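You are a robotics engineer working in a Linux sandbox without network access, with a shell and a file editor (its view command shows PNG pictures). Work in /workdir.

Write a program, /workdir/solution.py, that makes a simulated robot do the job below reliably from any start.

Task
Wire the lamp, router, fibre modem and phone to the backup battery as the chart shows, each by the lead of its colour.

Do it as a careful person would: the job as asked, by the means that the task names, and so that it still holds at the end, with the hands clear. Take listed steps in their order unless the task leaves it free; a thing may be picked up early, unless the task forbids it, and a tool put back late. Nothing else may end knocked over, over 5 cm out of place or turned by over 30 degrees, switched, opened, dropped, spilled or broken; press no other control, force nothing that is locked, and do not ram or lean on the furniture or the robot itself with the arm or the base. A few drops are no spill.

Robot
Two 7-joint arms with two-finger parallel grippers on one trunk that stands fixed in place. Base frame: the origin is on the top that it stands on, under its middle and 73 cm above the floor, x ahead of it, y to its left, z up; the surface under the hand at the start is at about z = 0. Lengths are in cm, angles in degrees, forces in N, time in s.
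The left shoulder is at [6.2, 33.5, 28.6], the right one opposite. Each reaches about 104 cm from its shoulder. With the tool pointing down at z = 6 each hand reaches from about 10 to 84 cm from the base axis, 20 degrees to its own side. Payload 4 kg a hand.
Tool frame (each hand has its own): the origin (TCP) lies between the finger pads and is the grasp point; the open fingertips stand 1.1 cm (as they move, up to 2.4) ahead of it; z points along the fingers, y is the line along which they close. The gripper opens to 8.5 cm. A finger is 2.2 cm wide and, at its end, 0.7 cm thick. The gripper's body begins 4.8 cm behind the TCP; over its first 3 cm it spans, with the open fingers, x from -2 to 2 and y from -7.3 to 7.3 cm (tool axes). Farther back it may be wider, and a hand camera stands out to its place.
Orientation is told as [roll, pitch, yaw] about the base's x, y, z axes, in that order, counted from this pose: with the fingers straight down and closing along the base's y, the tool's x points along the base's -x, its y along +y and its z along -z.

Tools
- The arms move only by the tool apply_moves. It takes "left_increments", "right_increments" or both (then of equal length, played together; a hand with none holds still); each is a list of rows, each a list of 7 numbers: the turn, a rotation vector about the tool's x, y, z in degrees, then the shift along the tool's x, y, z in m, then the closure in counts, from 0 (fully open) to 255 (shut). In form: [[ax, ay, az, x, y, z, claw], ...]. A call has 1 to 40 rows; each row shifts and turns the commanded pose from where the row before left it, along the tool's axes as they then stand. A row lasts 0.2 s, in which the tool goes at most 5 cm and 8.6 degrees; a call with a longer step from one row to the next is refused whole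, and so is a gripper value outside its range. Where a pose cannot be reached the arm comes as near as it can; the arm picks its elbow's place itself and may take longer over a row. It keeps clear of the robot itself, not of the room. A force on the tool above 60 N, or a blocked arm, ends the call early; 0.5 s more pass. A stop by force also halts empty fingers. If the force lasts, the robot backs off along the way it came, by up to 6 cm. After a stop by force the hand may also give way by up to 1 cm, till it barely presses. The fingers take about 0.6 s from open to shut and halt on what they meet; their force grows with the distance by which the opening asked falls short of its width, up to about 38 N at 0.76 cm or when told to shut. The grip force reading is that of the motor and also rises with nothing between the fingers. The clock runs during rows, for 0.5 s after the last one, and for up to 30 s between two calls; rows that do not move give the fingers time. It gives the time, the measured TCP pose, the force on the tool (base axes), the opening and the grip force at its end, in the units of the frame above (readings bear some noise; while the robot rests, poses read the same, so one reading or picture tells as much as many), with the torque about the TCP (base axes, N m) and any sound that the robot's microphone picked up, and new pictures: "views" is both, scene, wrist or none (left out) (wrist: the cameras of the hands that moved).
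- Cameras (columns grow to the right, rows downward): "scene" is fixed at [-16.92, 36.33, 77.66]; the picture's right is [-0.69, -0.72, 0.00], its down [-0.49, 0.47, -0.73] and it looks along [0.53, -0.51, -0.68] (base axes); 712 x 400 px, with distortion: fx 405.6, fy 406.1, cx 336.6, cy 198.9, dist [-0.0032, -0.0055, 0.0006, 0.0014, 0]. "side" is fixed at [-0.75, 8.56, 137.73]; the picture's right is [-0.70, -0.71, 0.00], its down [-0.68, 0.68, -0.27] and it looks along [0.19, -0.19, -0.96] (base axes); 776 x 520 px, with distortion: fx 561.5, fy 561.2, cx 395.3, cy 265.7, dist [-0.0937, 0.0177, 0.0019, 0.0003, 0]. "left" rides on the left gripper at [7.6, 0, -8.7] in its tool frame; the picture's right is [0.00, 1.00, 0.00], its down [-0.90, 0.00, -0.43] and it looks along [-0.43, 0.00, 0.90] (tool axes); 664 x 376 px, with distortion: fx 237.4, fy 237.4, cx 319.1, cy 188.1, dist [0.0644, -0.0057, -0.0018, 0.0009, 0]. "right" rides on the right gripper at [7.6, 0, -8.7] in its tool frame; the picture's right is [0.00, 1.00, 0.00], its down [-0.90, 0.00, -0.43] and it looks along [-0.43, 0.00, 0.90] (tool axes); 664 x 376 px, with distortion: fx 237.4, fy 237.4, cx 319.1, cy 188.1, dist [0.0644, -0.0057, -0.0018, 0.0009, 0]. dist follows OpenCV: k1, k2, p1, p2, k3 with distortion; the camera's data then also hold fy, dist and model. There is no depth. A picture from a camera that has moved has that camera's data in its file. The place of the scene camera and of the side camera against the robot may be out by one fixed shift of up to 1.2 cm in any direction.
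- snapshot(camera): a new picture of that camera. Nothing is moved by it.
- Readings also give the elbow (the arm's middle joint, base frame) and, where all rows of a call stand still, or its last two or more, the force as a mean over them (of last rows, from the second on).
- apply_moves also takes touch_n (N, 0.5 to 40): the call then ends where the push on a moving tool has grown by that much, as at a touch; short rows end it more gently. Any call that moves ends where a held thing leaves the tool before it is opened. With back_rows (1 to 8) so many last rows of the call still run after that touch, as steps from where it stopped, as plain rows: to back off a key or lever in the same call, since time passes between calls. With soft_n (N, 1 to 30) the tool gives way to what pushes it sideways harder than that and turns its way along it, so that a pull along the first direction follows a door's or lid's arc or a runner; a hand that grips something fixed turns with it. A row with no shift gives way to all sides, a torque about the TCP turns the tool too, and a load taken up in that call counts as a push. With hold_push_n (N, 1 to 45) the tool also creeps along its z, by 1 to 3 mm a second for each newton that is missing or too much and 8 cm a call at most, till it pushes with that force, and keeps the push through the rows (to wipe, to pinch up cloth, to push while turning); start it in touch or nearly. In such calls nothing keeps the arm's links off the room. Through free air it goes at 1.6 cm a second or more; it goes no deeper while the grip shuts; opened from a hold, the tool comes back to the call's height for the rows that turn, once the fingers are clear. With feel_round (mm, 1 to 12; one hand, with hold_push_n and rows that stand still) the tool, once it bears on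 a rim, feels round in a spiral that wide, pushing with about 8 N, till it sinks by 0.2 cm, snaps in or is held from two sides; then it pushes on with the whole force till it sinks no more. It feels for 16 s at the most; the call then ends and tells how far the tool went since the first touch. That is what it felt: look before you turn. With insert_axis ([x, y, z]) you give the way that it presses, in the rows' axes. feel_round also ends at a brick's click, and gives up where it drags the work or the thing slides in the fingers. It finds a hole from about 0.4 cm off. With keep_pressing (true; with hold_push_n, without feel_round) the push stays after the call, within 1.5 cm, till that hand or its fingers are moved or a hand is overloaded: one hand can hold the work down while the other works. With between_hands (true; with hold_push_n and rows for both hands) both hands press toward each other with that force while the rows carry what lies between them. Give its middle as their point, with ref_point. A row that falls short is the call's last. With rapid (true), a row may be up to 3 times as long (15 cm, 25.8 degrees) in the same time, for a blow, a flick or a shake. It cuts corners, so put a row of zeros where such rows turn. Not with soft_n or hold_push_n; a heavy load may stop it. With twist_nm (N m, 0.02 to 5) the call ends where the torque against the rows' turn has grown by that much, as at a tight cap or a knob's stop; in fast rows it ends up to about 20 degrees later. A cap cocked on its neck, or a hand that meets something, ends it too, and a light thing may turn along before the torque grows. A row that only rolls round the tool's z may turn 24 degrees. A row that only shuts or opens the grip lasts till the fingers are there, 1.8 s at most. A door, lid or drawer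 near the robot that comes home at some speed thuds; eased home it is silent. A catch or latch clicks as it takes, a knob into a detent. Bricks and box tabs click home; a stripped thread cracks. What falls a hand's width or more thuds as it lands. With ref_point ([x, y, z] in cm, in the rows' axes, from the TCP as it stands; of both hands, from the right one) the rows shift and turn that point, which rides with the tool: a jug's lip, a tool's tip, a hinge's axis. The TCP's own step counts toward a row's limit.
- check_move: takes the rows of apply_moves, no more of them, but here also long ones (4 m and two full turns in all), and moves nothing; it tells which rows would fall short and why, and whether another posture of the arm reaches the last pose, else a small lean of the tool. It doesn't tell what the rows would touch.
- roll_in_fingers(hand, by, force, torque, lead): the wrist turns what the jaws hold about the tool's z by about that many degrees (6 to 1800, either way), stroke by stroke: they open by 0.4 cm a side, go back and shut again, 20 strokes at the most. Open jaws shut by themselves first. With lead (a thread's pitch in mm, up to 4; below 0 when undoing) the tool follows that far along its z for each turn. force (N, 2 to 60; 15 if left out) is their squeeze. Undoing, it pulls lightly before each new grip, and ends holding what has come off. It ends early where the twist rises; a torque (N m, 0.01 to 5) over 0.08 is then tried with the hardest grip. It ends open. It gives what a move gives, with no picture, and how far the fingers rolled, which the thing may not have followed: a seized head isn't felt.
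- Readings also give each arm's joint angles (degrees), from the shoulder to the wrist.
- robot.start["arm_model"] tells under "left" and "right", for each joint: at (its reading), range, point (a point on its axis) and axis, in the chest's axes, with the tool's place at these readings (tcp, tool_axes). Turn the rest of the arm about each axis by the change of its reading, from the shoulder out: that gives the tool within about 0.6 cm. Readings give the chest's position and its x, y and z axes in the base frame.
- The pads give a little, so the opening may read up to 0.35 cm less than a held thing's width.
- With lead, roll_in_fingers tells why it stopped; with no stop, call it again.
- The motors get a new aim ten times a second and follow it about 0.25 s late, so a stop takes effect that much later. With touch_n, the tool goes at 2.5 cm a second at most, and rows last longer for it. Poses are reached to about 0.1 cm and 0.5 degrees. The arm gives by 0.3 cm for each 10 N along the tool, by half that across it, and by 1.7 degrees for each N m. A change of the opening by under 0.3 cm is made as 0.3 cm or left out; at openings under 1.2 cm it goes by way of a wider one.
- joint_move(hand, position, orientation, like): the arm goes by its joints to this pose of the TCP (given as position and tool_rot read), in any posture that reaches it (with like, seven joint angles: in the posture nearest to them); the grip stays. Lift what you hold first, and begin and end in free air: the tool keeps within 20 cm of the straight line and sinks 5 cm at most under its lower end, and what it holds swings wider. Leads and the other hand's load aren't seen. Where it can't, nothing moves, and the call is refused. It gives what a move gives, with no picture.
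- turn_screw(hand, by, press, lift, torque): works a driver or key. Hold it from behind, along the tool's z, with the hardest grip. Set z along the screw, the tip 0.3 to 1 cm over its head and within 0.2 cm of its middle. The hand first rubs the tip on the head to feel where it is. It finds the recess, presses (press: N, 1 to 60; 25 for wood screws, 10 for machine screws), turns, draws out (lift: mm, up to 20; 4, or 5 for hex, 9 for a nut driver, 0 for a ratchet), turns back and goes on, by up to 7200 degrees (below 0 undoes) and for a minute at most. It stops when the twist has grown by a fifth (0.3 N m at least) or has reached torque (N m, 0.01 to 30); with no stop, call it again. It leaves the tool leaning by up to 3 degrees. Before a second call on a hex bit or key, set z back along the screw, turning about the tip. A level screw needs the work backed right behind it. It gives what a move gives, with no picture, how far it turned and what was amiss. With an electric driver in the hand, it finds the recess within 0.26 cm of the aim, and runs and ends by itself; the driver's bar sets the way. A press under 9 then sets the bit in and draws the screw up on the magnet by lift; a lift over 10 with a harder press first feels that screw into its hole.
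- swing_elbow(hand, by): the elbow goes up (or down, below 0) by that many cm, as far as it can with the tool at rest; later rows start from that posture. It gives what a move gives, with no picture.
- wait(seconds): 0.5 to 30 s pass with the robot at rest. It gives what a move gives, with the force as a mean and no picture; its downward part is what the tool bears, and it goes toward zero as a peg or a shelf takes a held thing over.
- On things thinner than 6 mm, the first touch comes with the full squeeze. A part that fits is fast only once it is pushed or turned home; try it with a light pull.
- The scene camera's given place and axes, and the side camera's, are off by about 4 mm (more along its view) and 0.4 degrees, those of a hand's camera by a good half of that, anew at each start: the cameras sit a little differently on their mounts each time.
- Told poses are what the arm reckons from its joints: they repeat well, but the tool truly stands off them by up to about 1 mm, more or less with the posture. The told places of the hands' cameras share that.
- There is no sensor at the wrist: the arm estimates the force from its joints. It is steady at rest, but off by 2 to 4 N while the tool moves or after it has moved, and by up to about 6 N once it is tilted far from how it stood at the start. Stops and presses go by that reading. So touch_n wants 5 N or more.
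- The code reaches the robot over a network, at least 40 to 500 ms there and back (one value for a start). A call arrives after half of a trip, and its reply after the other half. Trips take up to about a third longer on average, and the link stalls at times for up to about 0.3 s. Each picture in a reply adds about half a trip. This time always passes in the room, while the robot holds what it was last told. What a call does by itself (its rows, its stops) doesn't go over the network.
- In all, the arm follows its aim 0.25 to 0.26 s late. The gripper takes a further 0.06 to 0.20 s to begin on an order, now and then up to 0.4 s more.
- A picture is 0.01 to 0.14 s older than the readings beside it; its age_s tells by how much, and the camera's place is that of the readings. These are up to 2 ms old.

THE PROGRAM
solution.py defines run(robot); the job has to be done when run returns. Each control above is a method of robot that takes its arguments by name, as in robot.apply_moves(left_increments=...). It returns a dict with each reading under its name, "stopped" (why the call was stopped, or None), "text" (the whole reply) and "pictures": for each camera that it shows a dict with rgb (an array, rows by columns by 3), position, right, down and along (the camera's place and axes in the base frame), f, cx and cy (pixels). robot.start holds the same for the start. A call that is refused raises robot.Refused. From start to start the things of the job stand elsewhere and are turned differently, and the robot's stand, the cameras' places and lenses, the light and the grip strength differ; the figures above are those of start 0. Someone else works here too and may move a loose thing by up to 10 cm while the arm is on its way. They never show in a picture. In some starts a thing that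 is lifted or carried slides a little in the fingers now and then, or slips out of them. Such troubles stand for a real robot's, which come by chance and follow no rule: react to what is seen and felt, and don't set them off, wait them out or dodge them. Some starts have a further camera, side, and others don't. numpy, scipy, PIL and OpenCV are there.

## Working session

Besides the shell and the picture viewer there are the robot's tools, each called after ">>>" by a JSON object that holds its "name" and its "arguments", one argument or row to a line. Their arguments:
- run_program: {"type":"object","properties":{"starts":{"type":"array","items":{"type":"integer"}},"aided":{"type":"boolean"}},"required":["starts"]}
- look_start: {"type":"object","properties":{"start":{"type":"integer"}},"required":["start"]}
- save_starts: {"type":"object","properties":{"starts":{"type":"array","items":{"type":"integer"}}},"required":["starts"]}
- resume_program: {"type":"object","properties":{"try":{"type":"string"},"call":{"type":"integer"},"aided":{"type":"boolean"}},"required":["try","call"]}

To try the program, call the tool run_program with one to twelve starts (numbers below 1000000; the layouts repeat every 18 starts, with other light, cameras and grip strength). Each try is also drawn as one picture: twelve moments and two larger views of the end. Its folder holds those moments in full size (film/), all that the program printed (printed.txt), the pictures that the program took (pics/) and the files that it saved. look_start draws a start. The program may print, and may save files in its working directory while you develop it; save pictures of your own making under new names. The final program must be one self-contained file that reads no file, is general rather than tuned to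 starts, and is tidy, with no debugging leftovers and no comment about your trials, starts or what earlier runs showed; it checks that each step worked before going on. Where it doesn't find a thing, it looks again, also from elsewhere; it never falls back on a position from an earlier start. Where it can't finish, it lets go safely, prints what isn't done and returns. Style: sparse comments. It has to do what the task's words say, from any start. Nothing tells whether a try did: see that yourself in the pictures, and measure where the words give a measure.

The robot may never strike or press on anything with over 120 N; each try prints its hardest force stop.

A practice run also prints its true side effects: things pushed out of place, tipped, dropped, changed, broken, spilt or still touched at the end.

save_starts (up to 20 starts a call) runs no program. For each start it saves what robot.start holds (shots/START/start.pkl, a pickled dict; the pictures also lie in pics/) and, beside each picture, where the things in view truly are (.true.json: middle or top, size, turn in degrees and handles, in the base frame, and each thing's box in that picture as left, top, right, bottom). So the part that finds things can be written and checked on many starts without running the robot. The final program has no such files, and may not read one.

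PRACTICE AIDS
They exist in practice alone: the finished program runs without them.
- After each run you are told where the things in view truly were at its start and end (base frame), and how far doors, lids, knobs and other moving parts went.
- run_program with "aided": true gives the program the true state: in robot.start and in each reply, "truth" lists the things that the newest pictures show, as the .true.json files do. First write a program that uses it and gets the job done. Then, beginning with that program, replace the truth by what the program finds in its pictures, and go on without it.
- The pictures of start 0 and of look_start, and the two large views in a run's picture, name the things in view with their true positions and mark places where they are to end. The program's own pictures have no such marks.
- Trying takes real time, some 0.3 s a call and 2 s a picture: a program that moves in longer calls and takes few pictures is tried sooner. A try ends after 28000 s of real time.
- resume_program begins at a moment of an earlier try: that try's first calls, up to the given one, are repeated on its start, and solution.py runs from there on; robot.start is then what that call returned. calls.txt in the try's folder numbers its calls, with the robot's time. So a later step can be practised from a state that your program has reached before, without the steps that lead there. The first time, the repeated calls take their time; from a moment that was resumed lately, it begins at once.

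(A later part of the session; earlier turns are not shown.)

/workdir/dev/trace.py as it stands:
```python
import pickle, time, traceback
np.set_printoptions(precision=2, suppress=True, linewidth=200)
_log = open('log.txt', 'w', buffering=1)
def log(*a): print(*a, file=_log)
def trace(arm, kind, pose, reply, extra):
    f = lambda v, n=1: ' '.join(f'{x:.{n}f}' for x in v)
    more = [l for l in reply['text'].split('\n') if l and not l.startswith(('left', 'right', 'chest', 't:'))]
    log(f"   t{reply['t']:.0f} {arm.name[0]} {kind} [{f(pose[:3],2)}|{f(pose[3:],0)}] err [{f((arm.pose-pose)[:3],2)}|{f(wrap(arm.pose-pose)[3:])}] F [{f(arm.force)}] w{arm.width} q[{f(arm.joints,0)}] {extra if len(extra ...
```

```bash
cd /workdir; ls; ls dev; wc -l dev/*.py; cat dev/build.sh
```

```text
__pycache__
dev
pics
runs
shots
solution.py
start0
view
base.py
build.sh
cam.py
kin.py
layouts.py
lib.py
mont.py
p1_core.py
p2_row.py
p3_chart.py
p4_plug.py
p5_room.py
p6_survey.py
p7_grip.py
p8_plan.py
p9_job.py
rep.py
t_survey.py
trace.py
x.py
   31 dev/base.py
   26 dev/cam.py
   34 dev/kin.py
    9 dev/layouts.py
   59 dev/lib.py
   15 dev/mont.py
  330 dev/p1_core.py
  124 dev/p2_row.py
  104 dev/p3_chart.py
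  190 dev/p4_plug.py
   46 dev/p5_room.py
  115 dev/p6_survey.py
   74 dev/p7_grip.py
  132 dev/p8_plan.py
  210 dev/p9_job.py
   17 dev/rep.py
   13 dev/t_survey.py
    8 dev/trace.py
    4 dev/x.py
 1541 total
#!/bin/bash
# usage: build.sh [test file]
cd /workdir/dev
cat p1_core.py trace.py p[2-9]_*.py $1 > ../solution.py
python3 -m py_compile ../solution.py && wc -l ../solution.py
```

```bash
cd /workdir; cat dev/p1_core.py dev/trace.py dev/p5_room.py
```

```text
"""Wires four devices to the backup battery as the wall chart shows.

Lengths are in cm and angles in degrees. A pose is [x, y, z, roll, pitch, yaw].
"""
import collections
import functools
import itertools

import cv2
import numpy as np
from scipy import ndimage
from scipy.optimize import least_squares
from scipy.spatial.transform import Rotation

DOWN = np.diag([-1.0, 1.0, -1.0])
UP = np.array([0.0, 0.0, 1.0])
WRIST = 30.95  # from the wrist's centre to the TCP
HIGH = 31.0  # a TCP this high clears every device
OVER = 12.0  # and this high, every plug and lead
OPEN = 8.55


class Setback(Exception):
    """A step did not work out."""


def axes_of(pose):
    return Rotation.from_euler("xyz", np.asarray(pose, float)[..., 3:], degrees=True).as_matrix() @ DOWN


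def heading(yaw):
    return np.array([np.cos(np.radians(yaw)), np.sin(np.radians(yaw)), 0.0])


def wrap(angle):
    return (np.asarray(angle) + 180.0) % 360.0 - 180.0


def unit(v):
    return v / np.linalg.norm(v, axis=-1, keepdims=True)


def shifted(pose, by):
    return np.r_[pose[:3] + by, pose[3:]]


def raised(pose, z):
    return np.r_[pose[:2], z, pose[3:]]


def overhead(pose):
    return raised(pose, max(pose[2], OVER))


def between(poses, step, turn):
    """The poses after the first, filled in to steps no longer than those given."""
    out = []
    for a, b in zip(poses, poses[1:]):
        n = max(np.linalg.norm((b - a)[:3]) / step, np.linalg.norm((b - a)[3:]) / turn, 1)
        out += list(np.linspace(a, b, int(np.ceil(n)) + 1)[1:])
    return out


class View:
    """A picture with its camera; mount is a correction (shift, turn) in the camera's own axes."""

    def __init__(self, picture, mount=np.zeros(6)):
        self.picture = picture
        self.rgb = np.asarray(picture["rgb"])
        told = np.array([picture["right"], picture["down"], picture["along"]], float)
        self.axes = Rotation.from_rotvec(mount[3:], degrees=True).as_matrix() @ told
        self.position = np.array(picture["position"], float) + mount[:3] @ told
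        self.focal = np.array([picture["f"], picture.get("fy", picture["f"])], float)
        self.centre = np.array([picture["cx"], picture["cy"]], float)
        self.dist = np.array(picture.get("dist", np.zeros(5)), float)

    def tints(self):
        return tints(self.rgb)

    def project(self, points):
        """Pixels of points; those behind the camera or far to its side fall outside the picture."""
        q = (np.asarray(points, float) - self.position) @ self.axes.T
        depth = np.maximum(q[..., 2], 0.5 * np.hypot(q[..., 0], q[..., 1]) + 1e-6)
        x, y = q[..., 0] / depth, q[..., 1] / depth
        k1, k2, p1, p2, k3 = self.dist
        r = x * x + y * y
        g = 1 + r * (k1 + r * (k2 + r * k3))
        u = x * g + 2 * p1 * x * y + p2 * (r + 2 * x * x)
        v = y * g + p1 * (r + 2 * y * y) + 2 * p2 * x * y
        return np.stack([u, v], -1) * self.focal + self.centre

    def rays(self, pixels):
        matrix = np.array([[self.focal[0], 0, self.centre[0]], [0, self.focal[1], self.centre[1]], [0, 0, 1]])
        flat = cv2.undistortPoints(np.asarray(pixels, float).reshape(-1, 1, 2), matrix, self.dist).reshape(-1, 2)
        return np.c_[flat, np.ones(len(flat))] @ self.axes

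    def sample(self, image, points, outside=0):
        """The image's values at a two-dimensional array of points."""
        uv = self.project(points).astype(np.float32)
        return cv2.remap(image, uv[..., 0], uv[..., 1], cv2.INTER_LINEAR, borderValue=(outside,) * 3)


def grid(origin, across, down, columns, rows):
    """Points origin + column * across + row * down, as rows by columns by 3."""
    return origin + columns[None, :, None] * np.asarray(across) + rows[:, None, None] * np.asarray(down)


class Chain:
    """Kinematics of one arm, for many postures at a time."""

    def __init__(self, start, name):
        model = start["arm_model"][name]
        chest, origin = np.array(start["chest axes"], float), np.array(start["chest position"], float)
        self.at = np.array(model["at"], float)
        self.low, self.high = np.array(model["range"], float).T
        self.points = np.array(model["point"]) @ chest + origin
        self.hinges = unit(np.array(model["axis"]) @ chest)
        self.tcp = np.array(model["tcp"]) @ chest + origin
        self.tool = (np.array(model["tool_axes"]) @ chest).T
        self.shoulder = self.points[1]
        _, tool, points, hinges = self.forward(np.zeros((1, 7)))
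        self.upright = tool[0]
        self.sense = np.sign(hinges[0] @ [0, 1, 1])
        self.upper, self.fore = np.diff(points[0, [1, 3, 5], 2])

    def forward(self, q):
        frame, shift = np.tile(np.eye(3), (len(q), 1, 1)), np.zeros((len(q), 3))
        points, hinges = [], []
        for point, hinge, angle in zip(self.points, self.hinges, np.radians(q - self.at).T):
            points.append(frame @ point + shift)
            hinges.append(frame @ hinge)
            frame = frame @ Rotation.from_rotvec(np.outer(angle, hinge)).as_matrix()
            shift = points[-1] - frame @ point
        return frame @ self.tcp + shift, frame @ self.tool, np.stack(points, 1), np.stack(hinges, 1)

    def span(self, pose):
        return np.linalg.norm(pose[:3] - WRIST * axes_of(pose)[:, 2] - self.shoulder)

    def reaches(self, pose):
        return 26.0 < self.span(pose) < self.upper + self.fore - 1.5

    def postures(self, pose, swivels):
        """Joint angles for a pose, with the elbow swung from the top by each of the swivels."""
        tool = axes_of(pose)
        line = pose[:3] - WRIST * tool[:, 2] - self.shoulder
        span, along = np.linalg.norm(line), unit(line)
        ahead = (self.upper**2 - self.fore**2 + span**2) / (2 * span)
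        top = unit(UP - along * along[2])
        out = []
        for swivel in np.radians(swivels):
            side = top * np.cos(swivel) + np.cross(along, top) * np.sin(swivel)
            elbow = ahead * along + np.sqrt(max(self.upper**2 - ahead**2, 1.0)) * side
            upper, fore = unit(elbow), unit(line - elbow)
            hinge = unit(np.cross(upper, fore))
            a, b, c = Rotation.from_matrix(np.c_[np.cross(hinge, upper), hinge, upper]).as_euler("ZYZ", degrees=True)
            wrist = np.c_[np.cross(hinge, fore), hinge, fore].T @ tool @ self.upright.T
            rest = [np.degrees(np.arccos(upper @ fore)), *Rotation.from_matrix(wrist).as_euler("ZYZ", degrees=True)]
            out += [[a, b, c, *rest], [a + 180, -b, c + 180, *rest]]
        return wrap(np.array(out) * self.sense)

    def towards(self, q, pose):
        """The least change of the joints that brings the tool to a pose nearby."""
        target = axes_of(pose)
        for _ in range(2):
            tcp, tool, points, hinges = self.forward(q)
            error = np.c_[(pose[:3] - tcp) / 30, Rotation.from_matrix(target @ tool.transpose(0, 2, 1)).as_rotvec()]
            rates = np.concatenate([np.cross(hinges, tcp[:, None] - points) / 30, hinges], 2)
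            weights = np.linalg.solve(rates.transpose(0, 2, 1) @ rates + 1e-4 * np.eye(6), error[..., None])
            q = q + np.degrees(rates @ weights)[..., 0]
        return q, points

    def ease(self, q, poses):
        """The least margin of each posture along a path, from joint limits and the room; 1 is ample."""
        worst = np.full(len(q), 1.0)
        side = np.sign(self.shoulder[1])
        for pose in [poses[0]] + between(poses, 5.0, 12.0):
            q, points = self.towards(q, pose)
            limits = np.minimum(q - self.low, self.high - q) / [30, 20, 30, 4, 30, 12, 25]
            elbow = points[:, 3]
            room = np.c_[(np.where(side > 0, 47, 62) - side * elbow[:, 1]) / 5,
                         (np.hypot(elbow[:, 0], elbow[:, 1]) - 13) / 6,
                         (elbow[:, 2] - 28) / 8,
                         (np.abs(q[:, 5]) + 8) / 25]
            worst = np.minimum(worst, np.c_[limits, room].min(1))
        return worst


class Arm:
    def __init__(self, robot, name):
        self.robot, self.name = robot, name
        self.chain = Chain(robot.start, name)
        self.side = 1 if name == "left" else -1
        self.rest = np.array([32.0, 38.0, HIGH] if self.side > 0 else [34.0, -56.0, HIGH])
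        self.mount = np.zeros(6)
        self.claw = 0
        self.shots = 0  # DEV
        self.aim = np.zeros(6)
        self.read(robot.start, True)

    def read(self, reply, adopt=False):
        """Takes in a reply. The aim follows the readings only after a stop or a miss."""
        self.pose = np.r_[reply[self.name + "_position"], reply[self.name + "_tool_rot"]].astype(float)
        self.pose[5] = self.aim[5] + wrap(self.pose[5] - self.aim[5])
        self.joints = np.array(reply[self.name + "_joint angles"], float)
        self.force = np.array(reply[self.name + "_force"], float)
        self.width = reply[self.name + "_width"]
        self.stopped = reply["stopped"]
        if adopt or self.stopped or self.off(self.aim) > 0.6:
            self.aim = self.pose.copy()

    def off(self, pose):
        return max(np.linalg.norm((self.pose - pose)[:3]), np.linalg.norm(wrap((self.pose - pose)[3:])) / 4)

    def rows(self, poses):
        out = []
        for a, b in zip([self.aim] + poses, poses):
            frame = axes_of(a)
            turn = Rotation.from_matrix(frame.T @ axes_of(b)).as_rotvec(degrees=True)
            out.append([float(v) for v in (*turn, *((b - a)[:3] @ frame / 100), self.claw)])
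        return out

    def play(self, poses, **options):
        reply = self.robot.apply_moves(**{self.name + "_increments": self.rows(poses)}, **options)
        path, self.aim = [self.aim, *poses], poses[-1].copy()
        self.read(reply, "hold_push_n" in options)
        if "row's line" in (self.stopped or ""):
            self.aim = min(between(path, 0.02, 0.5), key=self.off)
        trace(self, 'play', poses[-1], reply, options)  # DEV
        return reply

    def move(self, *poses, step=4.0, **options):
        """Goes straight from pose to pose, and tells whether it arrived."""
        path = between([self.aim, *poses], step, 7.0)
        for i in range(0, len(path), 40):
            self.play(path[i:i + 40], **options)
            if self.stopped:
                return False
        return self.off(poses[-1]) < 0.6

    def go(self, *poses, **options):
        if not self.move(*poses, **options):
            raise Setback(self.stopped or f"the {self.name} hand fell short")
        self.aim += 0.4 * (self.pose - self.aim)  # keeps the reckoning of the aim from drifting

    def jaws(self, opening):
        self.claw = claw_for(opening)
        self.play([self.aim])

    def look(self):
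        reply = self.robot.snapshot(camera=self.name)
        self.shots += 1  # DEV
        log('   look', self.name, self.shots, self.aim)  # DEV
        return View(reply["pictures"][self.name], self.mount)

    def posture_for(self, poses):
        """The best posture in which to begin a path, and its margin."""
        if not all(self.chain.reaches(pose) for pose in poses):
            return None, -1.0
        swivels = np.arange(-60, 61, 15)
        q = self.chain.postures(poses[0], swivels)
        ease = self.chain.ease(q, poses)
        best = np.argmax(ease - np.abs(q - self.joints).sum(1) / 3000 - np.abs(np.repeat(swivels, 2)) / 400)
        return q[best], ease[best]

    def staging(self, pose):
        """A high pose, turned like the one given, at which the arm may take a new posture."""
        return np.array([32.0, 6.0 if self.side > 0 else -12.0, HIGH, 0, 0, pose[5]])

    def take_posture(self, pose, like):
        if self.pose[2] < HIGH - 1:
            self.rise()
        try:
            reply = self.robot.joint_move(hand=self.name, position=pose[:3].tolist(),
                                          orientation=wrap(pose[3:]).tolist(), like=like.tolist())
        except self.robot.Refused as refusal:
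            raise Setback(str(refusal))
        self.aim = pose.copy()
        self.read(reply)
        trace(self, 'joint', pose, reply, like.round())  # DEV
        if self.off(pose) > 0.6:
            raise Setback(f"the {self.name} arm did not reach its posture")

    def rise(self):
        """Lifts the hand clear of the devices, nearer to its own shoulder where it is far out."""
        low = raised(self.aim, max(self.aim[2], 14.0))
        top = np.r_[min(low[0], 32.0), low[1], HIGH, 0, 0, low[5]]
        while self.chain.span(top) > 68:
            top[1] += self.side * 2.0
        self.move(*([low] if self.chain.reaches(low) else []), top)

    def reaches(self, pose):
        """Whether the pose is within reach and leaves room for the other hand at its rest."""
        return self.chain.reaches(pose) and self.side * pose[1] > -38 + 17 * (self.side < 0)

    def ease(self, poses):
        if not all(self.reaches(pose) for pose in poses):
            return -1.0
        return self.posture_for([self.staging(poses[0]), overhead(poses[0]), *poses])[1]

    def travel(self, poses, fits):
        """Goes to the first pose from above, in a posture that suits the rest; fits tells if a path is free."""
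        poses = [overhead(poses[0]), *poses]
        if self.aim[2] < OVER - 0.5:
            self.move(overhead(self.aim))
        self.aim[5] = poses[0][5] + wrap(self.aim[5] - poses[0][5])
        direct = [self.aim, *poses]
        if self.chain.ease(self.joints[None], direct)[0] < 0.6 or not fits(between(direct[:2], 2.0, 10.0)):
            staging = self.staging(poses[0])
            like, ease = self.posture_for([staging, *poses])
            if ease < 0.1:
                raise Setback(f"the {self.name} arm has no posture for this path")
            self.take_posture(staging, like)
        self.go(*poses[:2])

    def park(self):
        if np.linalg.norm(self.pose[:3] - self.rest) < 2:
            return
        options = []
        for yaw in (-90, 0, 60) if self.side < 0 else (60, 100, -30):
            pose = np.r_[self.rest, 0, 0, yaw]
            like, ease = self.posture_for([pose])
            options.append((ease - np.abs(like - self.joints).sum() / 500, pose, like))
        self.take_posture(*max(options, key=lambda option: option[0])[1:])


def claw_for(opening):
    return float(np.clip(255 * (1 - opening / OPEN), 0, 255))


import pickle, time, traceback
np.set_printoptions(precision=2, suppress=True, linewidth=200)
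_log = open('log.txt', 'w', buffering=1)
def log(*a): print(*a, file=_log)
def trace(arm, kind, pose, reply, extra):
    f = lambda v, n=1: ' '.join(f'{x:.{n}f}' for x in v)
    more = [l for l in reply['text'].split('\n') if l and not l.startswith(('left', 'right', 'chest', 't:'))]
    log(f"   t{reply['t']:.0f} {arm.name[0]} {kind} [{f(pose[:3],2)}|{f(pose[3:],0)}] err [{f((arm.pose-pose)[:3],2)}|{f(wrap(arm.pose-pose)[3:])}] F [{f(arm.force)}] w{arm.width} q[{f(arm.joints,0)}] {extra if len(extra) else ''} {more or ''}")
def hand_points(opening):
    """Points on the outside of the gripper, its camera and the wrist, in the tool's frame."""
    half = opening / 2
    depths = np.arange(2.4, -8.1, -0.8)
    known = [-8.0, -7.0, -2.7, -1.0, 2.4]
    wide = np.interp(depths, known, [6.0, 6.1 + 0.15 * opening, min(half + 3.25, 7.4), half + 1.5, half + 0.7])
    thick = np.interp(depths, known, [2.0, 2.0, 1.95, 1.2, 1.1])
    points = [[a * x, b * y, z] for x, y, z in zip(thick, wide, depths) for a in (-1, 1) for b in (-1, -0.6, 0.6, 1)]
    for z in np.arange(-7.8, -31, -2.5):
        points += [heading(angle) * (3.75 if z > -15 else 4.6) + z * UP for angle in range(0, 360, 30)]
    return np.array(points + list(itertools.product((6.0, 10.2), (-2.8, 0, 2.8), (-7.5, -10.0, -12.5))))


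class Room:
    """What the hands have to keep clear of."""

    def __init__(self, row, sockets, arms):
        self.row, self.sockets = row, sockets
        self.posts = [(arm.chain.shoulder[:2], 6.5) for arm in arms] + [(np.array([2.0, 0.0]), 6.0)]
        self.seated = set()

    def plug_in(self, socket, out=0.0):
        """A plug in line with a socket, its body so far out from the face."""
        return Plug(np.r_[self.sockets[socket] - (PLUG_HALF[0] + out) * self.row.inward, 0, 0, self.row.yaw])

    def gap(self, points):
        """Roughly how far each point is from the nearest fixed thing."""
        (before, aside), z = self.row.local(points), points[..., 2]
        gaps = [np.maximum(before, z - 7.0),
                np.maximum.reduce([before, z - 10.0, np.abs(aside) - 11.0]),
                np.maximum(before + 4.5, z - 21.0),
                before + 19.0, 64.0 - np.abs(aside)]
        gaps += [np.linalg.norm(points[..., :2] - centre, axis=-1) - radius for centre, radius in self.posts]
        for i, socket in enumerate(self.sockets):
            beside = np.abs(aside - self.row.local(socket)[1])
            if i >= len(OUTLETS):
                gaps.append(np.maximum.reduce([before - 0.8, beside - 5.0, np.abs(z - 25.0) - 4.0]))
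            if i in self.seated:
                gaps.append(np.maximum.reduce([before - 4.5, beside - 0.8, z - SOCKET_HEIGHT - 0.8]))
        return np.minimum.reduce(gaps)

    def clearance(self, poses, opening=OPEN):
        poses = np.array(poses)
        return self.gap(poses[:, None, :3] + hand_points(opening) @ axes_of(poses).transpose(0, 2, 1)).min()
```

```bash
cd /workdir; cat dev/p7_grip.py dev/p8_plan.py
```

```text
TIP = 2.43  # from the TCP to the fingertips when they hold a plug
STANDOFF = PIN + 1.8
HOVER = 10.5
LEANS = (11, 8)  # enough to keep the wrist off the devices
SNAG = 14  # a carry ends where the lead pulls this hard, in N
LOW, ABOVE_CABLES = 0.1, 0.55

# lean and bank tilt the hand along and across the plug, turn swaps its sides, back moves it toward the boot,
# floor is the fingertips' height over the table.
Style = collections.namedtuple("Style", "lean bank turn back floor opening", defaults=(0, 0, 0.2, LOW, 3.4))
TILTS = [(lean, bank, turn) for bank in (0, 14, -14, 24, -24) for lean in (0, -15, 15, 30) for turn in (0, 180)]
Plan = collections.namedtuple("Plan", "kind arm plug style route")


def drawn_back(pose, by):
    return shifted(pose, -by * axes_of(pose)[:, 2])


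def grip_pose(plug, style):
    hand = Rotation.from_euler("xyz", [[0, plug.pose[4], plug.yaw], [style.bank, -style.lean, style.turn]], degrees=True)
    pose = np.r_[plug.place([-style.back, 0, 0]), (hand[0] * hand[1]).as_euler("xyz", degrees=True)]
    axes = axes_of(pose)
    lowest = pose[2] + (CORNERS * [1.1, style.opening / 2 + 0.7, 0] @ axes[2]).min()
    return drawn_back(pose, TIP - min((style.floor - lowest) / axes[2, 2], 0.6))


class Hold:
    """How a plug sits in the fingers."""

    def __init__(self, pose, plug):
        axes = axes_of(pose)
        self.offset = (plug.middle - pose[:3]) @ axes * [1, 0, 1]
        self.axes = axes.T @ plug.axes

    def plug_at(self, pose):
        axes = axes_of(pose)
        return Plug(np.r_[pose[:3] + axes @ self.offset, Rotation.from_matrix(axes @ self.axes).as_euler("xyz", degrees=True)])

    def pose_for(self, plug, yaw):
        """The hand's pose that puts the plug there, with its yaw counted near the one given."""
        axes = plug.axes @ self.axes.T
        pose = np.r_[plug.middle - axes @ self.offset, Rotation.from_matrix(axes @ DOWN).as_euler("xyz", degrees=True)]
        pose[5] = yaw + wrap(pose[5] - yaw)
        return pose


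def painted(view, points, colours=COLOURS):
    return np.max([view.sample(view.tints[colour], points[None])[0] for colour in colours], 0) > 0.5


def crowding(views, colour, plug, style):
    """The share of the fingers' places beside a plug that leads take up, and of its top that they cover."""
    along = np.linspace(-1.3, 1.3, 9) - style.back
    beside = plug.place([[x, side * y, -0.5] for x in along for side in (-1, 1)
                         for y in np.arange(1.0, style.opening / 2 + 0.9, 0.2)])
    above = plug.place([[x, y, 1.0 if abs(x) < 1.5 else 0.4] for x in along for y in (-0.4, 0, 0.4)])
    view = min(views, key=lambda view: unit(plug.middle - view.position)[2] + 2 * hidden(view, plug.middle))
    others = [other for other in COLOURS if other != colour]
    own = painted(view, beside, [colour]) & (plug.outside(view, view.project(beside)) > 2.0)
    return (own | painted(view, beside, others)).mean(), painted(view, above, others).mean()


def uncrowded(views, colour, plug, style):
    beside, above = crowding(views, colour, plug, style)
    return above < 0.06 and (beside < 0.03 or style.floor > LOW) and plug.spilt < 0.3


def fingers_fit(pose, style, neighbours):
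    """Whether the open fingers stay off the other plugs."""
    points = pose[:3] + hand_points(style.opening) @ axes_of(pose).T
    return all((np.abs((points - other.middle) @ other.axes) - PLUG_HALF - [0.7, 0, 0]).max(1).min() > 0.25
               for other in neighbours)


class Planner(Survey):
    """Looks over the leads and works out how to take the next plug."""

    def __init__(self, robot):
        super().__init__(robot)
        self.wiring = {}
        self.table, self.plugs, self.map = [], {}, None

    def ends(self, colour):
        return [socket for socket in self.wiring[colour] if socket in self.room.seated]

    def before(self, plug):
        return self.room.row.local(plug.middle)[0]

    def look_over(self, arm, aside):
        row = self.room.row
        for before, z, lean in (13, 28, -14), (10, 26, 2):
            view = self.look_from(arm, (row.pose(before, aside, z, lean, arm.side * yaw) for yaw in (0, 20, -20, 40, -40)))
            if view is not None:
                self.table.append(view)
        if not self.table:
            raise Setback("the table could not be looked over")
        self.plugs = {colour: find_plugs(self.table, colour, self.room)[:2 - len(self.ends(colour))]
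                      if len(self.ends(colour)) < 2 else [] for colour in COLOURS}
        self.map = LeadMap(self.table, self.room)
        log('plugs', self.plugs)  # DEV

    def search(self, colour):
        """Looks from the sides as well while a loose plug of the colour is missing."""
        for arm in self.arm, self.other(self.arm):
            if len(self.plugs[colour]) + len(self.ends(colour)) < 2:
                self.look_over(arm, 26 * arm.side)

    def routes(self, colour, start, end):
        """Ways to carry a plug between two poses that keep clear of the row and within the lead's length."""
        row = self.room.row
        far = np.linalg.norm((end - start)[:3]) > 28
        anchors = [self.room.plug_in(socket).middle for socket in self.ends(colour)]
        for height, retreat in itertools.product((13, 19, 24), (0, 4)):
            lifted, above = [raised(shifted(pose, -row.inward * np.clip(10 - row.local(pose[:3])[0], 0, 2 + retreat)), height)
                             for pose in (start, end)]
            middle = raised(shifted((lifted + above) / 2, -row.inward * retreat), max(height, 24 * far))
            route = [drawn_back(start, 4), lifted, middle, above, end]
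            if (all(np.linalg.norm(pose[:3] - anchor) < 48.5 for pose in route for anchor in anchors)
                    and self.room.clearance(between(route[:-1], 2.0, 10.0), 1.6) > 0.4):
                yield route

    def carrier(self, colour, plug, style, goal):
        """The arm and the route that take a plug to a goal most easily, or None."""
        pose = grip_pose(plug, style)
        end = Hold(pose, plug).pose_for(goal, pose[5])
        best = (0.15, None)
        for arm in self.arm, self.other(self.arm):
            if min(arm.ease([pose]), arm.ease([end])) > best[0]:
                for route in self.routes(colour, pose, end):
                    ease = arm.ease([drawn_back(pose, HOVER), pose, *route])
                    if ease > 0.5:
                        return arm, route
                    if ease > best[0]:
                        best = (ease, (arm, route))
        return best[1]

    def fits(self, plug, style):
        """Whether the hand has room for this grip."""
        pose = grip_pose(plug, style)
        others = [other for plugs in self.plugs.values() for other in plugs
                  if np.linalg.norm(other.middle - plug.middle) > 1.2]
        return (fingers_fit(pose, style, others)
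                and self.room.clearance([drawn_back(pose, by) for by in np.linspace(0, HOVER, 6)], style.opening) > 0.25)

    def free_spots(self, colour, socket, plug, ahead):
        """Bare places to lay down a plug that lies so far ahead of the grip, from which it can go to its socket."""
        row, spots = self.room.row, []
        patch = grid(np.zeros(3), [1, 0, 0], [0, 1, 0], np.arange(-3.5, 3.6, 0.25), np.arange(-3.5, 3.6, 0.25))
        for before, aside, share in itertools.product(range(9, 24, 2), range(-21, 22, 3), (0, 0.5, 1)):
            spot = Plug(np.r_[row.at(before, aside, PLUG_HALF[2]), 0, 0, plug.yaw + share * wrap(row.yaw - plug.yaw)])
            move = np.linalg.norm(spot.place([-ahead, 0, 0]) - plug.middle)
            if move > 5:
                spots.append((200 * self.map.clutter(spot.place(patch)) + 0.3 * move + 0.3 * abs(aside) + 2 * share, spot))
        spots = [spot for _, spot in sorted(spots, key=lambda entry: entry[0])[:40]]
        goal = self.room.plug_in(socket, STANDOFF)
        good = list(itertools.islice((spot for spot in spots if self.carrier(colour, spot, Style(LEANS[0]), goal)), 4))
        return [Plug([*spot.place([-ahead, 0, 0])[:2], plug.middle[2], *spot.pose[3:]]) for spot in good + spots[:5]]

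    def plan_direct(self, colour, socket, plugs):
        for floor, plug, lean, opening in itertools.product((LOW, ABOVE_CABLES), plugs, LEANS, (3.4, 2.6)):
            style = Style(lean, floor=floor, opening=opening)
            if uncrowded(self.table, colour, plug, style) and self.fits(plug, style):
                if way := self.carrier(colour, plug, style, self.room.plug_in(socket, STANDOFF)):
                    return Plan("direct", way[0], plug, style, way[1])

    def plan_shift(self, kind, colour, socket, plug, ahead, styles):
        spots = None
        for style in styles:
            if self.fits(plug, style) and any(arm.ease([grip_pose(plug, style)]) > 0.3 for arm in self.arms):
                spots = spots or self.free_spots(colour, socket, plug, ahead)
                for spot in spots:
                    if way := self.carrier(colour, plug, style, spot):
                        return Plan(kind, way[0], plug, style, way[1])

    def plan_move(self, colour, socket, plugs):
        for plug, floor in itertools.product(plugs, (LOW, ABOVE_CABLES)):
            if uncrowded(self.table, colour, plug, Style(0, floor=floor, opening=2.6)):
                styles = (Style(*tilt, floor=floor, opening=2.6) for tilt in TILTS)
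                if plan := self.plan_shift("move", colour, socket, plug, 0, styles):
                    return plan

    def plan_tug(self, colour, socket, plugs):
        tracks = [self.map.follow(colour, plug.place([-2, 0, 0]), plug.yaw + 180, 16) for plug in plugs]
        if not any(len(track) > 6 for track in tracks):
            starts = [self.room.plug_in(end, 3).middle for end in self.ends(colour)]
            tracks = [self.map.follow(colour, start, self.room.row.yaw + 180, 58)[:40:-1] for start in starts]
        handles = sorted((handle for track in tracks for handle in self.map.handles(track)), key=lambda entry: entry[0])
        for _, handle, distance in handles[:10]:
            styles = (Style(*tilt, back=0, floor=0, opening=2.0) for tilt in TILTS if abs(tilt[1]) < 20)
            if plan := self.plan_shift("tug", colour, socket, handle, min(distance + 2, 7), styles):
                return plan

    def plan(self, colour, socket, failures):
        """Straight to the socket if possible; else the plug is first moved, or tugged free by its cable.

        A plug close before the row goes first, as the seated plugs would later be in its way."""
        plugs = sorted(self.plugs[colour], key=self.before)
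        choices = [plugs[:1], plugs[1:]] if len(plugs) > 1 and self.before(plugs[0]) < 8 and failures < 3 else [plugs]
        ways = [self.plan_direct, self.plan_move, self.plan_tug]
        first = (0, 0, 1, 2)[failures % 4]
        for choice, way in itertools.product(choices, ways[first:] + ways[:first]):
            if plan := way(colour, socket, choice):
                return plan
        raise Setback(f"no {colour} plug can be taken hold of")
```

```bash
cd /workdir; cat dev/p9_job.py
```

```text
class Job(Planner):
    def near(self, pose, away=0.0):
        """A pose drawn back along the fingers, with its yaw counted as the hand's is."""
        pose = drawn_back(pose, away)
        pose[5] = self.arm.aim[5] + wrap(pose[5] - self.arm.aim[5])
        return pose

    def side_view(self):
        """A view from beside the hand's place, which shows a plug's height and tilt."""
        arm, back = self.arm, self.arm.aim.copy()
        for reach, drop in (10, 3), (-10, 3), (7, 0), (-7, 0):
            aside = shifted(back, reach * heading(back[5] + 90) - drop * UP)
            if (arm.reaches(aside) and self.room.clearance(between([back, aside], 2.0, 10.0), arm.width) > 0.8
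                    and arm.chain.ease(arm.joints[None], [back, aside])[0] > 0.3):
                arm.go(aside)
                view = arm.look()
                arm.go(back)
                return [view]
        return []

    def locate(self, colour, plan):
        """The plug's pose from close by, with the hand ending just over it."""
        arm, views = self.arm, [self.arm.look()]
        plug = lying_plug(views, colour, plan.plug.middle)
        log('high', plug, np.round(crowding(views, colour, plug, plan.style), 2))  # DEV
        if (plug.filled - plug.spilt < 0.45 or np.linalg.norm(plug.middle - plan.plug.middle) > 1.2
                or abs(wrap(plug.yaw - plan.plug.yaw)) > 25):
            raise Setback(f"the {colour} plug is not where it was")
        side = self.side_view()
        arm.go(self.near(grip_pose(plug, plan.style), 3.5), touch_n=10)
        views += side + [arm.look()]
        free = fit_plug(views, colour, plug.pose, [0.5, 0.5, 0.5, 10, 10 * len(side), 10])
        plug = fit_plug(views, colour, plug.pose, [0.5, 0.5, 0, 0, 0, 10])
        log('low', plug, 'free', free)  # DEV
        if free.filled - free.spilt < 0.45:
            raise Setback(f"the {colour} plug has moved")
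        return Plug(free.pose * [1, 1, 1, 0, 1, 1]) if free.middle[2] > 0.95 or abs(free.pose[4]) > 7 else plug

    def locate_cable(self, colour, plan):
        view = self.arm.look()
        offsets = np.arange(-0.9, 0.91, 0.05)
        tint = view.sample(view.tints[colour], grid(plan.plug.middle, *plan.plug.axes.T[:2], np.arange(-1, 1.1, 0.1), offsets))
        profile = ndimage.gaussian_filter1d(tint.mean(1), 3)
        if profile.max() < 0.3:
            raise Setback(f"the {colour} lead is not where it was")
        return Plug(shifted(plan.plug.pose, offsets[profile.argmax()] * plan.plug.axes[:, 1]))

    def pick(self, colour, plan):
        """Takes the plug or its cable, and returns how it sits in the fingers."""
        arm, style = plan.arm, plan.style
        pose = grip_pose(plan.plug, style)
        self.bring(arm, [drawn_back(pose, HOVER), pose, *plan.route], style.opening)
        plug = self.locate_cable(colour, plan) if plan.kind == "tug" else self.locate(colour, plan)
        pose = self.near(grip_pose(plug, style))
        arm.go(self.near(pose, 2.5), touch_n=10)
        arm.move(pose, step=0.4, touch_n=8)
        if arm.off(pose) > 0.35:
            raise Setback(f"a finger met something beside the {colour} plug")
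        arm.jaws(0)
        least, most = {"direct": (1.35, 1.8), "move": (1.0, 2.4), "tug": (0.05, 2.0)}[plan.kind]
        if not least < arm.width < most:
            raise Setback(f"the fingers did not close on the {colour} plug alone")
        return Hold(arm.pose, plug)

    def let_go(self):
        self.arm.jaws(min(max(self.arm.width + 0.3, 2.0), 2.8) if self.arm.width < 1 else 2.8)
        self.arm.move(self.near(self.arm.aim, 6.0), touch_n=SNAG)

    def lay_down(self, pose):
        self.arm.move(raised(pose, pose[2] + 2), touch_n=SNAG)
        self.arm.move(raised(self.arm.aim, pose[2] + 0.1), step=0.4, touch_n=7)
        self.let_go()

    def push_home(self, gap):
        """Pushes the held plug in, harder if the gap left before the face stays open."""
        for force in 28, 44:
            self.arm.move(shifted(self.arm.aim, (0.6 + force / 12) * self.room.row.inward), step=0.25, touch_n=force)
            log('pushed', force, [round(-gap(), 2)])  # DEV
            if gap() < 0.15:
                return True
        return False

    def insert(self, colour, socket, hold, edge):
        """From the standoff: lines the pin up, feels for the hole if it meets the rim, and pushes it home."""
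        arm, room, inward = self.arm, self.room, self.room.row.inward
        miss = np.zeros(3)

        def at(out):
            return shifted(hold.pose_for(room.plug_in(socket, out), arm.aim[5]), miss)

        def gap():
            return (room.plug_in(socket).middle - hold.plug_at(arm.pose).middle) @ inward

        def pin_off():
            off = hold.plug_at(arm.pose).place([PLUG_HALF[0] + PIN / 2, 0, 0]) - room.sockets[socket]
            return off - inward * (off @ inward)

        arm.go(at(STANDOFF), touch_n=SNAG)
        view, plug = arm.look(), hold.plug_at(arm.pose)
        slide = overhang(view, colour, plug, 1) - edge
        log('inhand', np.array([sideways(view, colour, plug), edge, slide]))  # DEV
        if abs(slide) > 0.35:
            raise Setback(f"the {colour} plug slid in the fingers")
        hold.offset[1] = np.clip(sideways(view, colour, plug), -0.25, 0.25)
        arm.go(at(PIN + 0.5), touch_n=SNAG)
        miss -= 0.4 * pin_off()
        arm.move(at(PIN + 0.3), at(-0.1), step=0.2, touch_n=6)
        log('touch', pin_off() - gap() * inward)  # DEV
        if gap() > 0.75:
            arm.play([arm.aim] * 2, hold_push_n=10, feel_round=5, insert_axis=(inward @ axes_of(arm.aim)).tolist())
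            log('felt', pin_off() - gap() * inward)  # DEV
            if gap() > 0.75:
                arm.move(at(STANDOFF), touch_n=30)
                raise Setback(f"the {colour} plug missed its socket")
            miss = pin_off()
            arm.move(at(gap()))
        if not self.push_home(gap):
            arm.move(at(STANDOFF), step=0.4, touch_n=45)
            raise Setback(f"the {colour} plug would not go home")
        self.let_go()
        room.seated.add(socket)
        self.confirm(colour, socket, arm.look())

    def stands_out(self, colour, socket, view):
        """How far a plug stands out of its socket, or None if it is not there."""
        home = self.room.plug_in(socket)
        out = overhang(view, colour, home, -1)
        there = painted(view, home.place([[x, y, 0] for x in (-1.0, -0.5, 0, 0.5) for y in (-0.3, 0, 0.3)]), [colour]).mean()
        log('seated', [round(float(out), 2)], f'f{there:.2f}')  # DEV
        return out if there > 0.7 else None

    def confirm(self, colour, socket, view):
        out = self.stands_out(colour, socket, view)
        if out is None:
            self.room.seated.discard(socket)
            raise Setback(f"the {colour} plug is not in its socket")

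    def carry_out(self, colour, socket, plan):
        arm, hold = plan.arm, self.pick(colour, plan)
        turn = np.r_[np.zeros(5), 360 * np.round((arm.aim[5] - plan.route[0][5]) / 360)]
        route = [pose + turn for pose in plan.route]
        if plan.kind == "direct":
            edge = overhang(arm.look(), colour, hold.plug_at(arm.pose), 1)
            arm.go(*route[:-1], touch_n=SNAG)
            self.insert(colour, socket, hold, edge)
        else:
            arm.go(*route[:-1], touch_n=SNAG)
            self.lay_down(route[-1])

    def recover(self):
        """Lays down whatever the hand holds, well before the row, and lifts the hand."""
        arm, row = self.arm, self.room.row
        if arm.claw == 255 and arm.width > 0.05:
            pose = shifted(arm.aim, -row.inward * max(9.5 - row.local(arm.aim[:3])[0], 0))
            while not arm.chain.reaches(raised(pose, 3)) and pose[4] < 10:
                pose[4] += 4
            arm.move(pose, touch_n=SNAG)
            self.lay_down(raised(arm.aim, TIP + 0.2))
        elif arm.aim[2] < OVER:
            self.let_go()

    def next_step(self, failures):
        """The battery's ends come first, beginning with the plugs nearest the row; then the shortest ways."""
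        def rank(step):
            colour, socket = step
            if socket < len(OUTLETS):
                return failures[colour] // 4, 0, min(map(self.before, self.plugs[colour]), default=99)
            ways = [np.linalg.norm(plug.middle - self.room.sockets[socket]) for plug in self.plugs[colour]]
            return failures[colour] // 4, 1, min(ways, default=99)

        return min(self.missing(), key=rank)

    def missing(self):
        return [(colour, socket) for colour, sockets in self.wiring.items() for socket in sockets
                if socket not in self.room.seated]

    def work(self):
        self.wiring = self.survey()
        failures = collections.Counter()
        for _ in range(20):
            if not self.missing():
                return
            colour = None
            try:
                log('ROUND')  # DEV
                self.table = []
                self.look_over(self.arm, 4 * self.arm.side)
                colour, socket = self.next_step(failures)
                log('CONNECT', colour, socket)  # DEV
                self.search(colour)
                t0 = time.process_time()  # DEV
                plan = self.plan(colour, socket, failures[colour])
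                log('plan', plan.kind, plan.arm.name, plan.plug, tuple(plan.style), f'{time.process_time() - t0:.1f}s')  # DEV
                self.carry_out(colour, socket, plan)
                failures[colour] = 0
            except Setback as setback:
                log('SETBACK', setback)  # DEV
                failures[colour] += 1
                self.recover()


def run(robot):
    job = Job(robot)
    try:
        job.work()
    except Setback as setback:
        print("Not done:", setback)
    for arm in job.arms:
        arm.park()
    print(sorted(job.room.seated))
```

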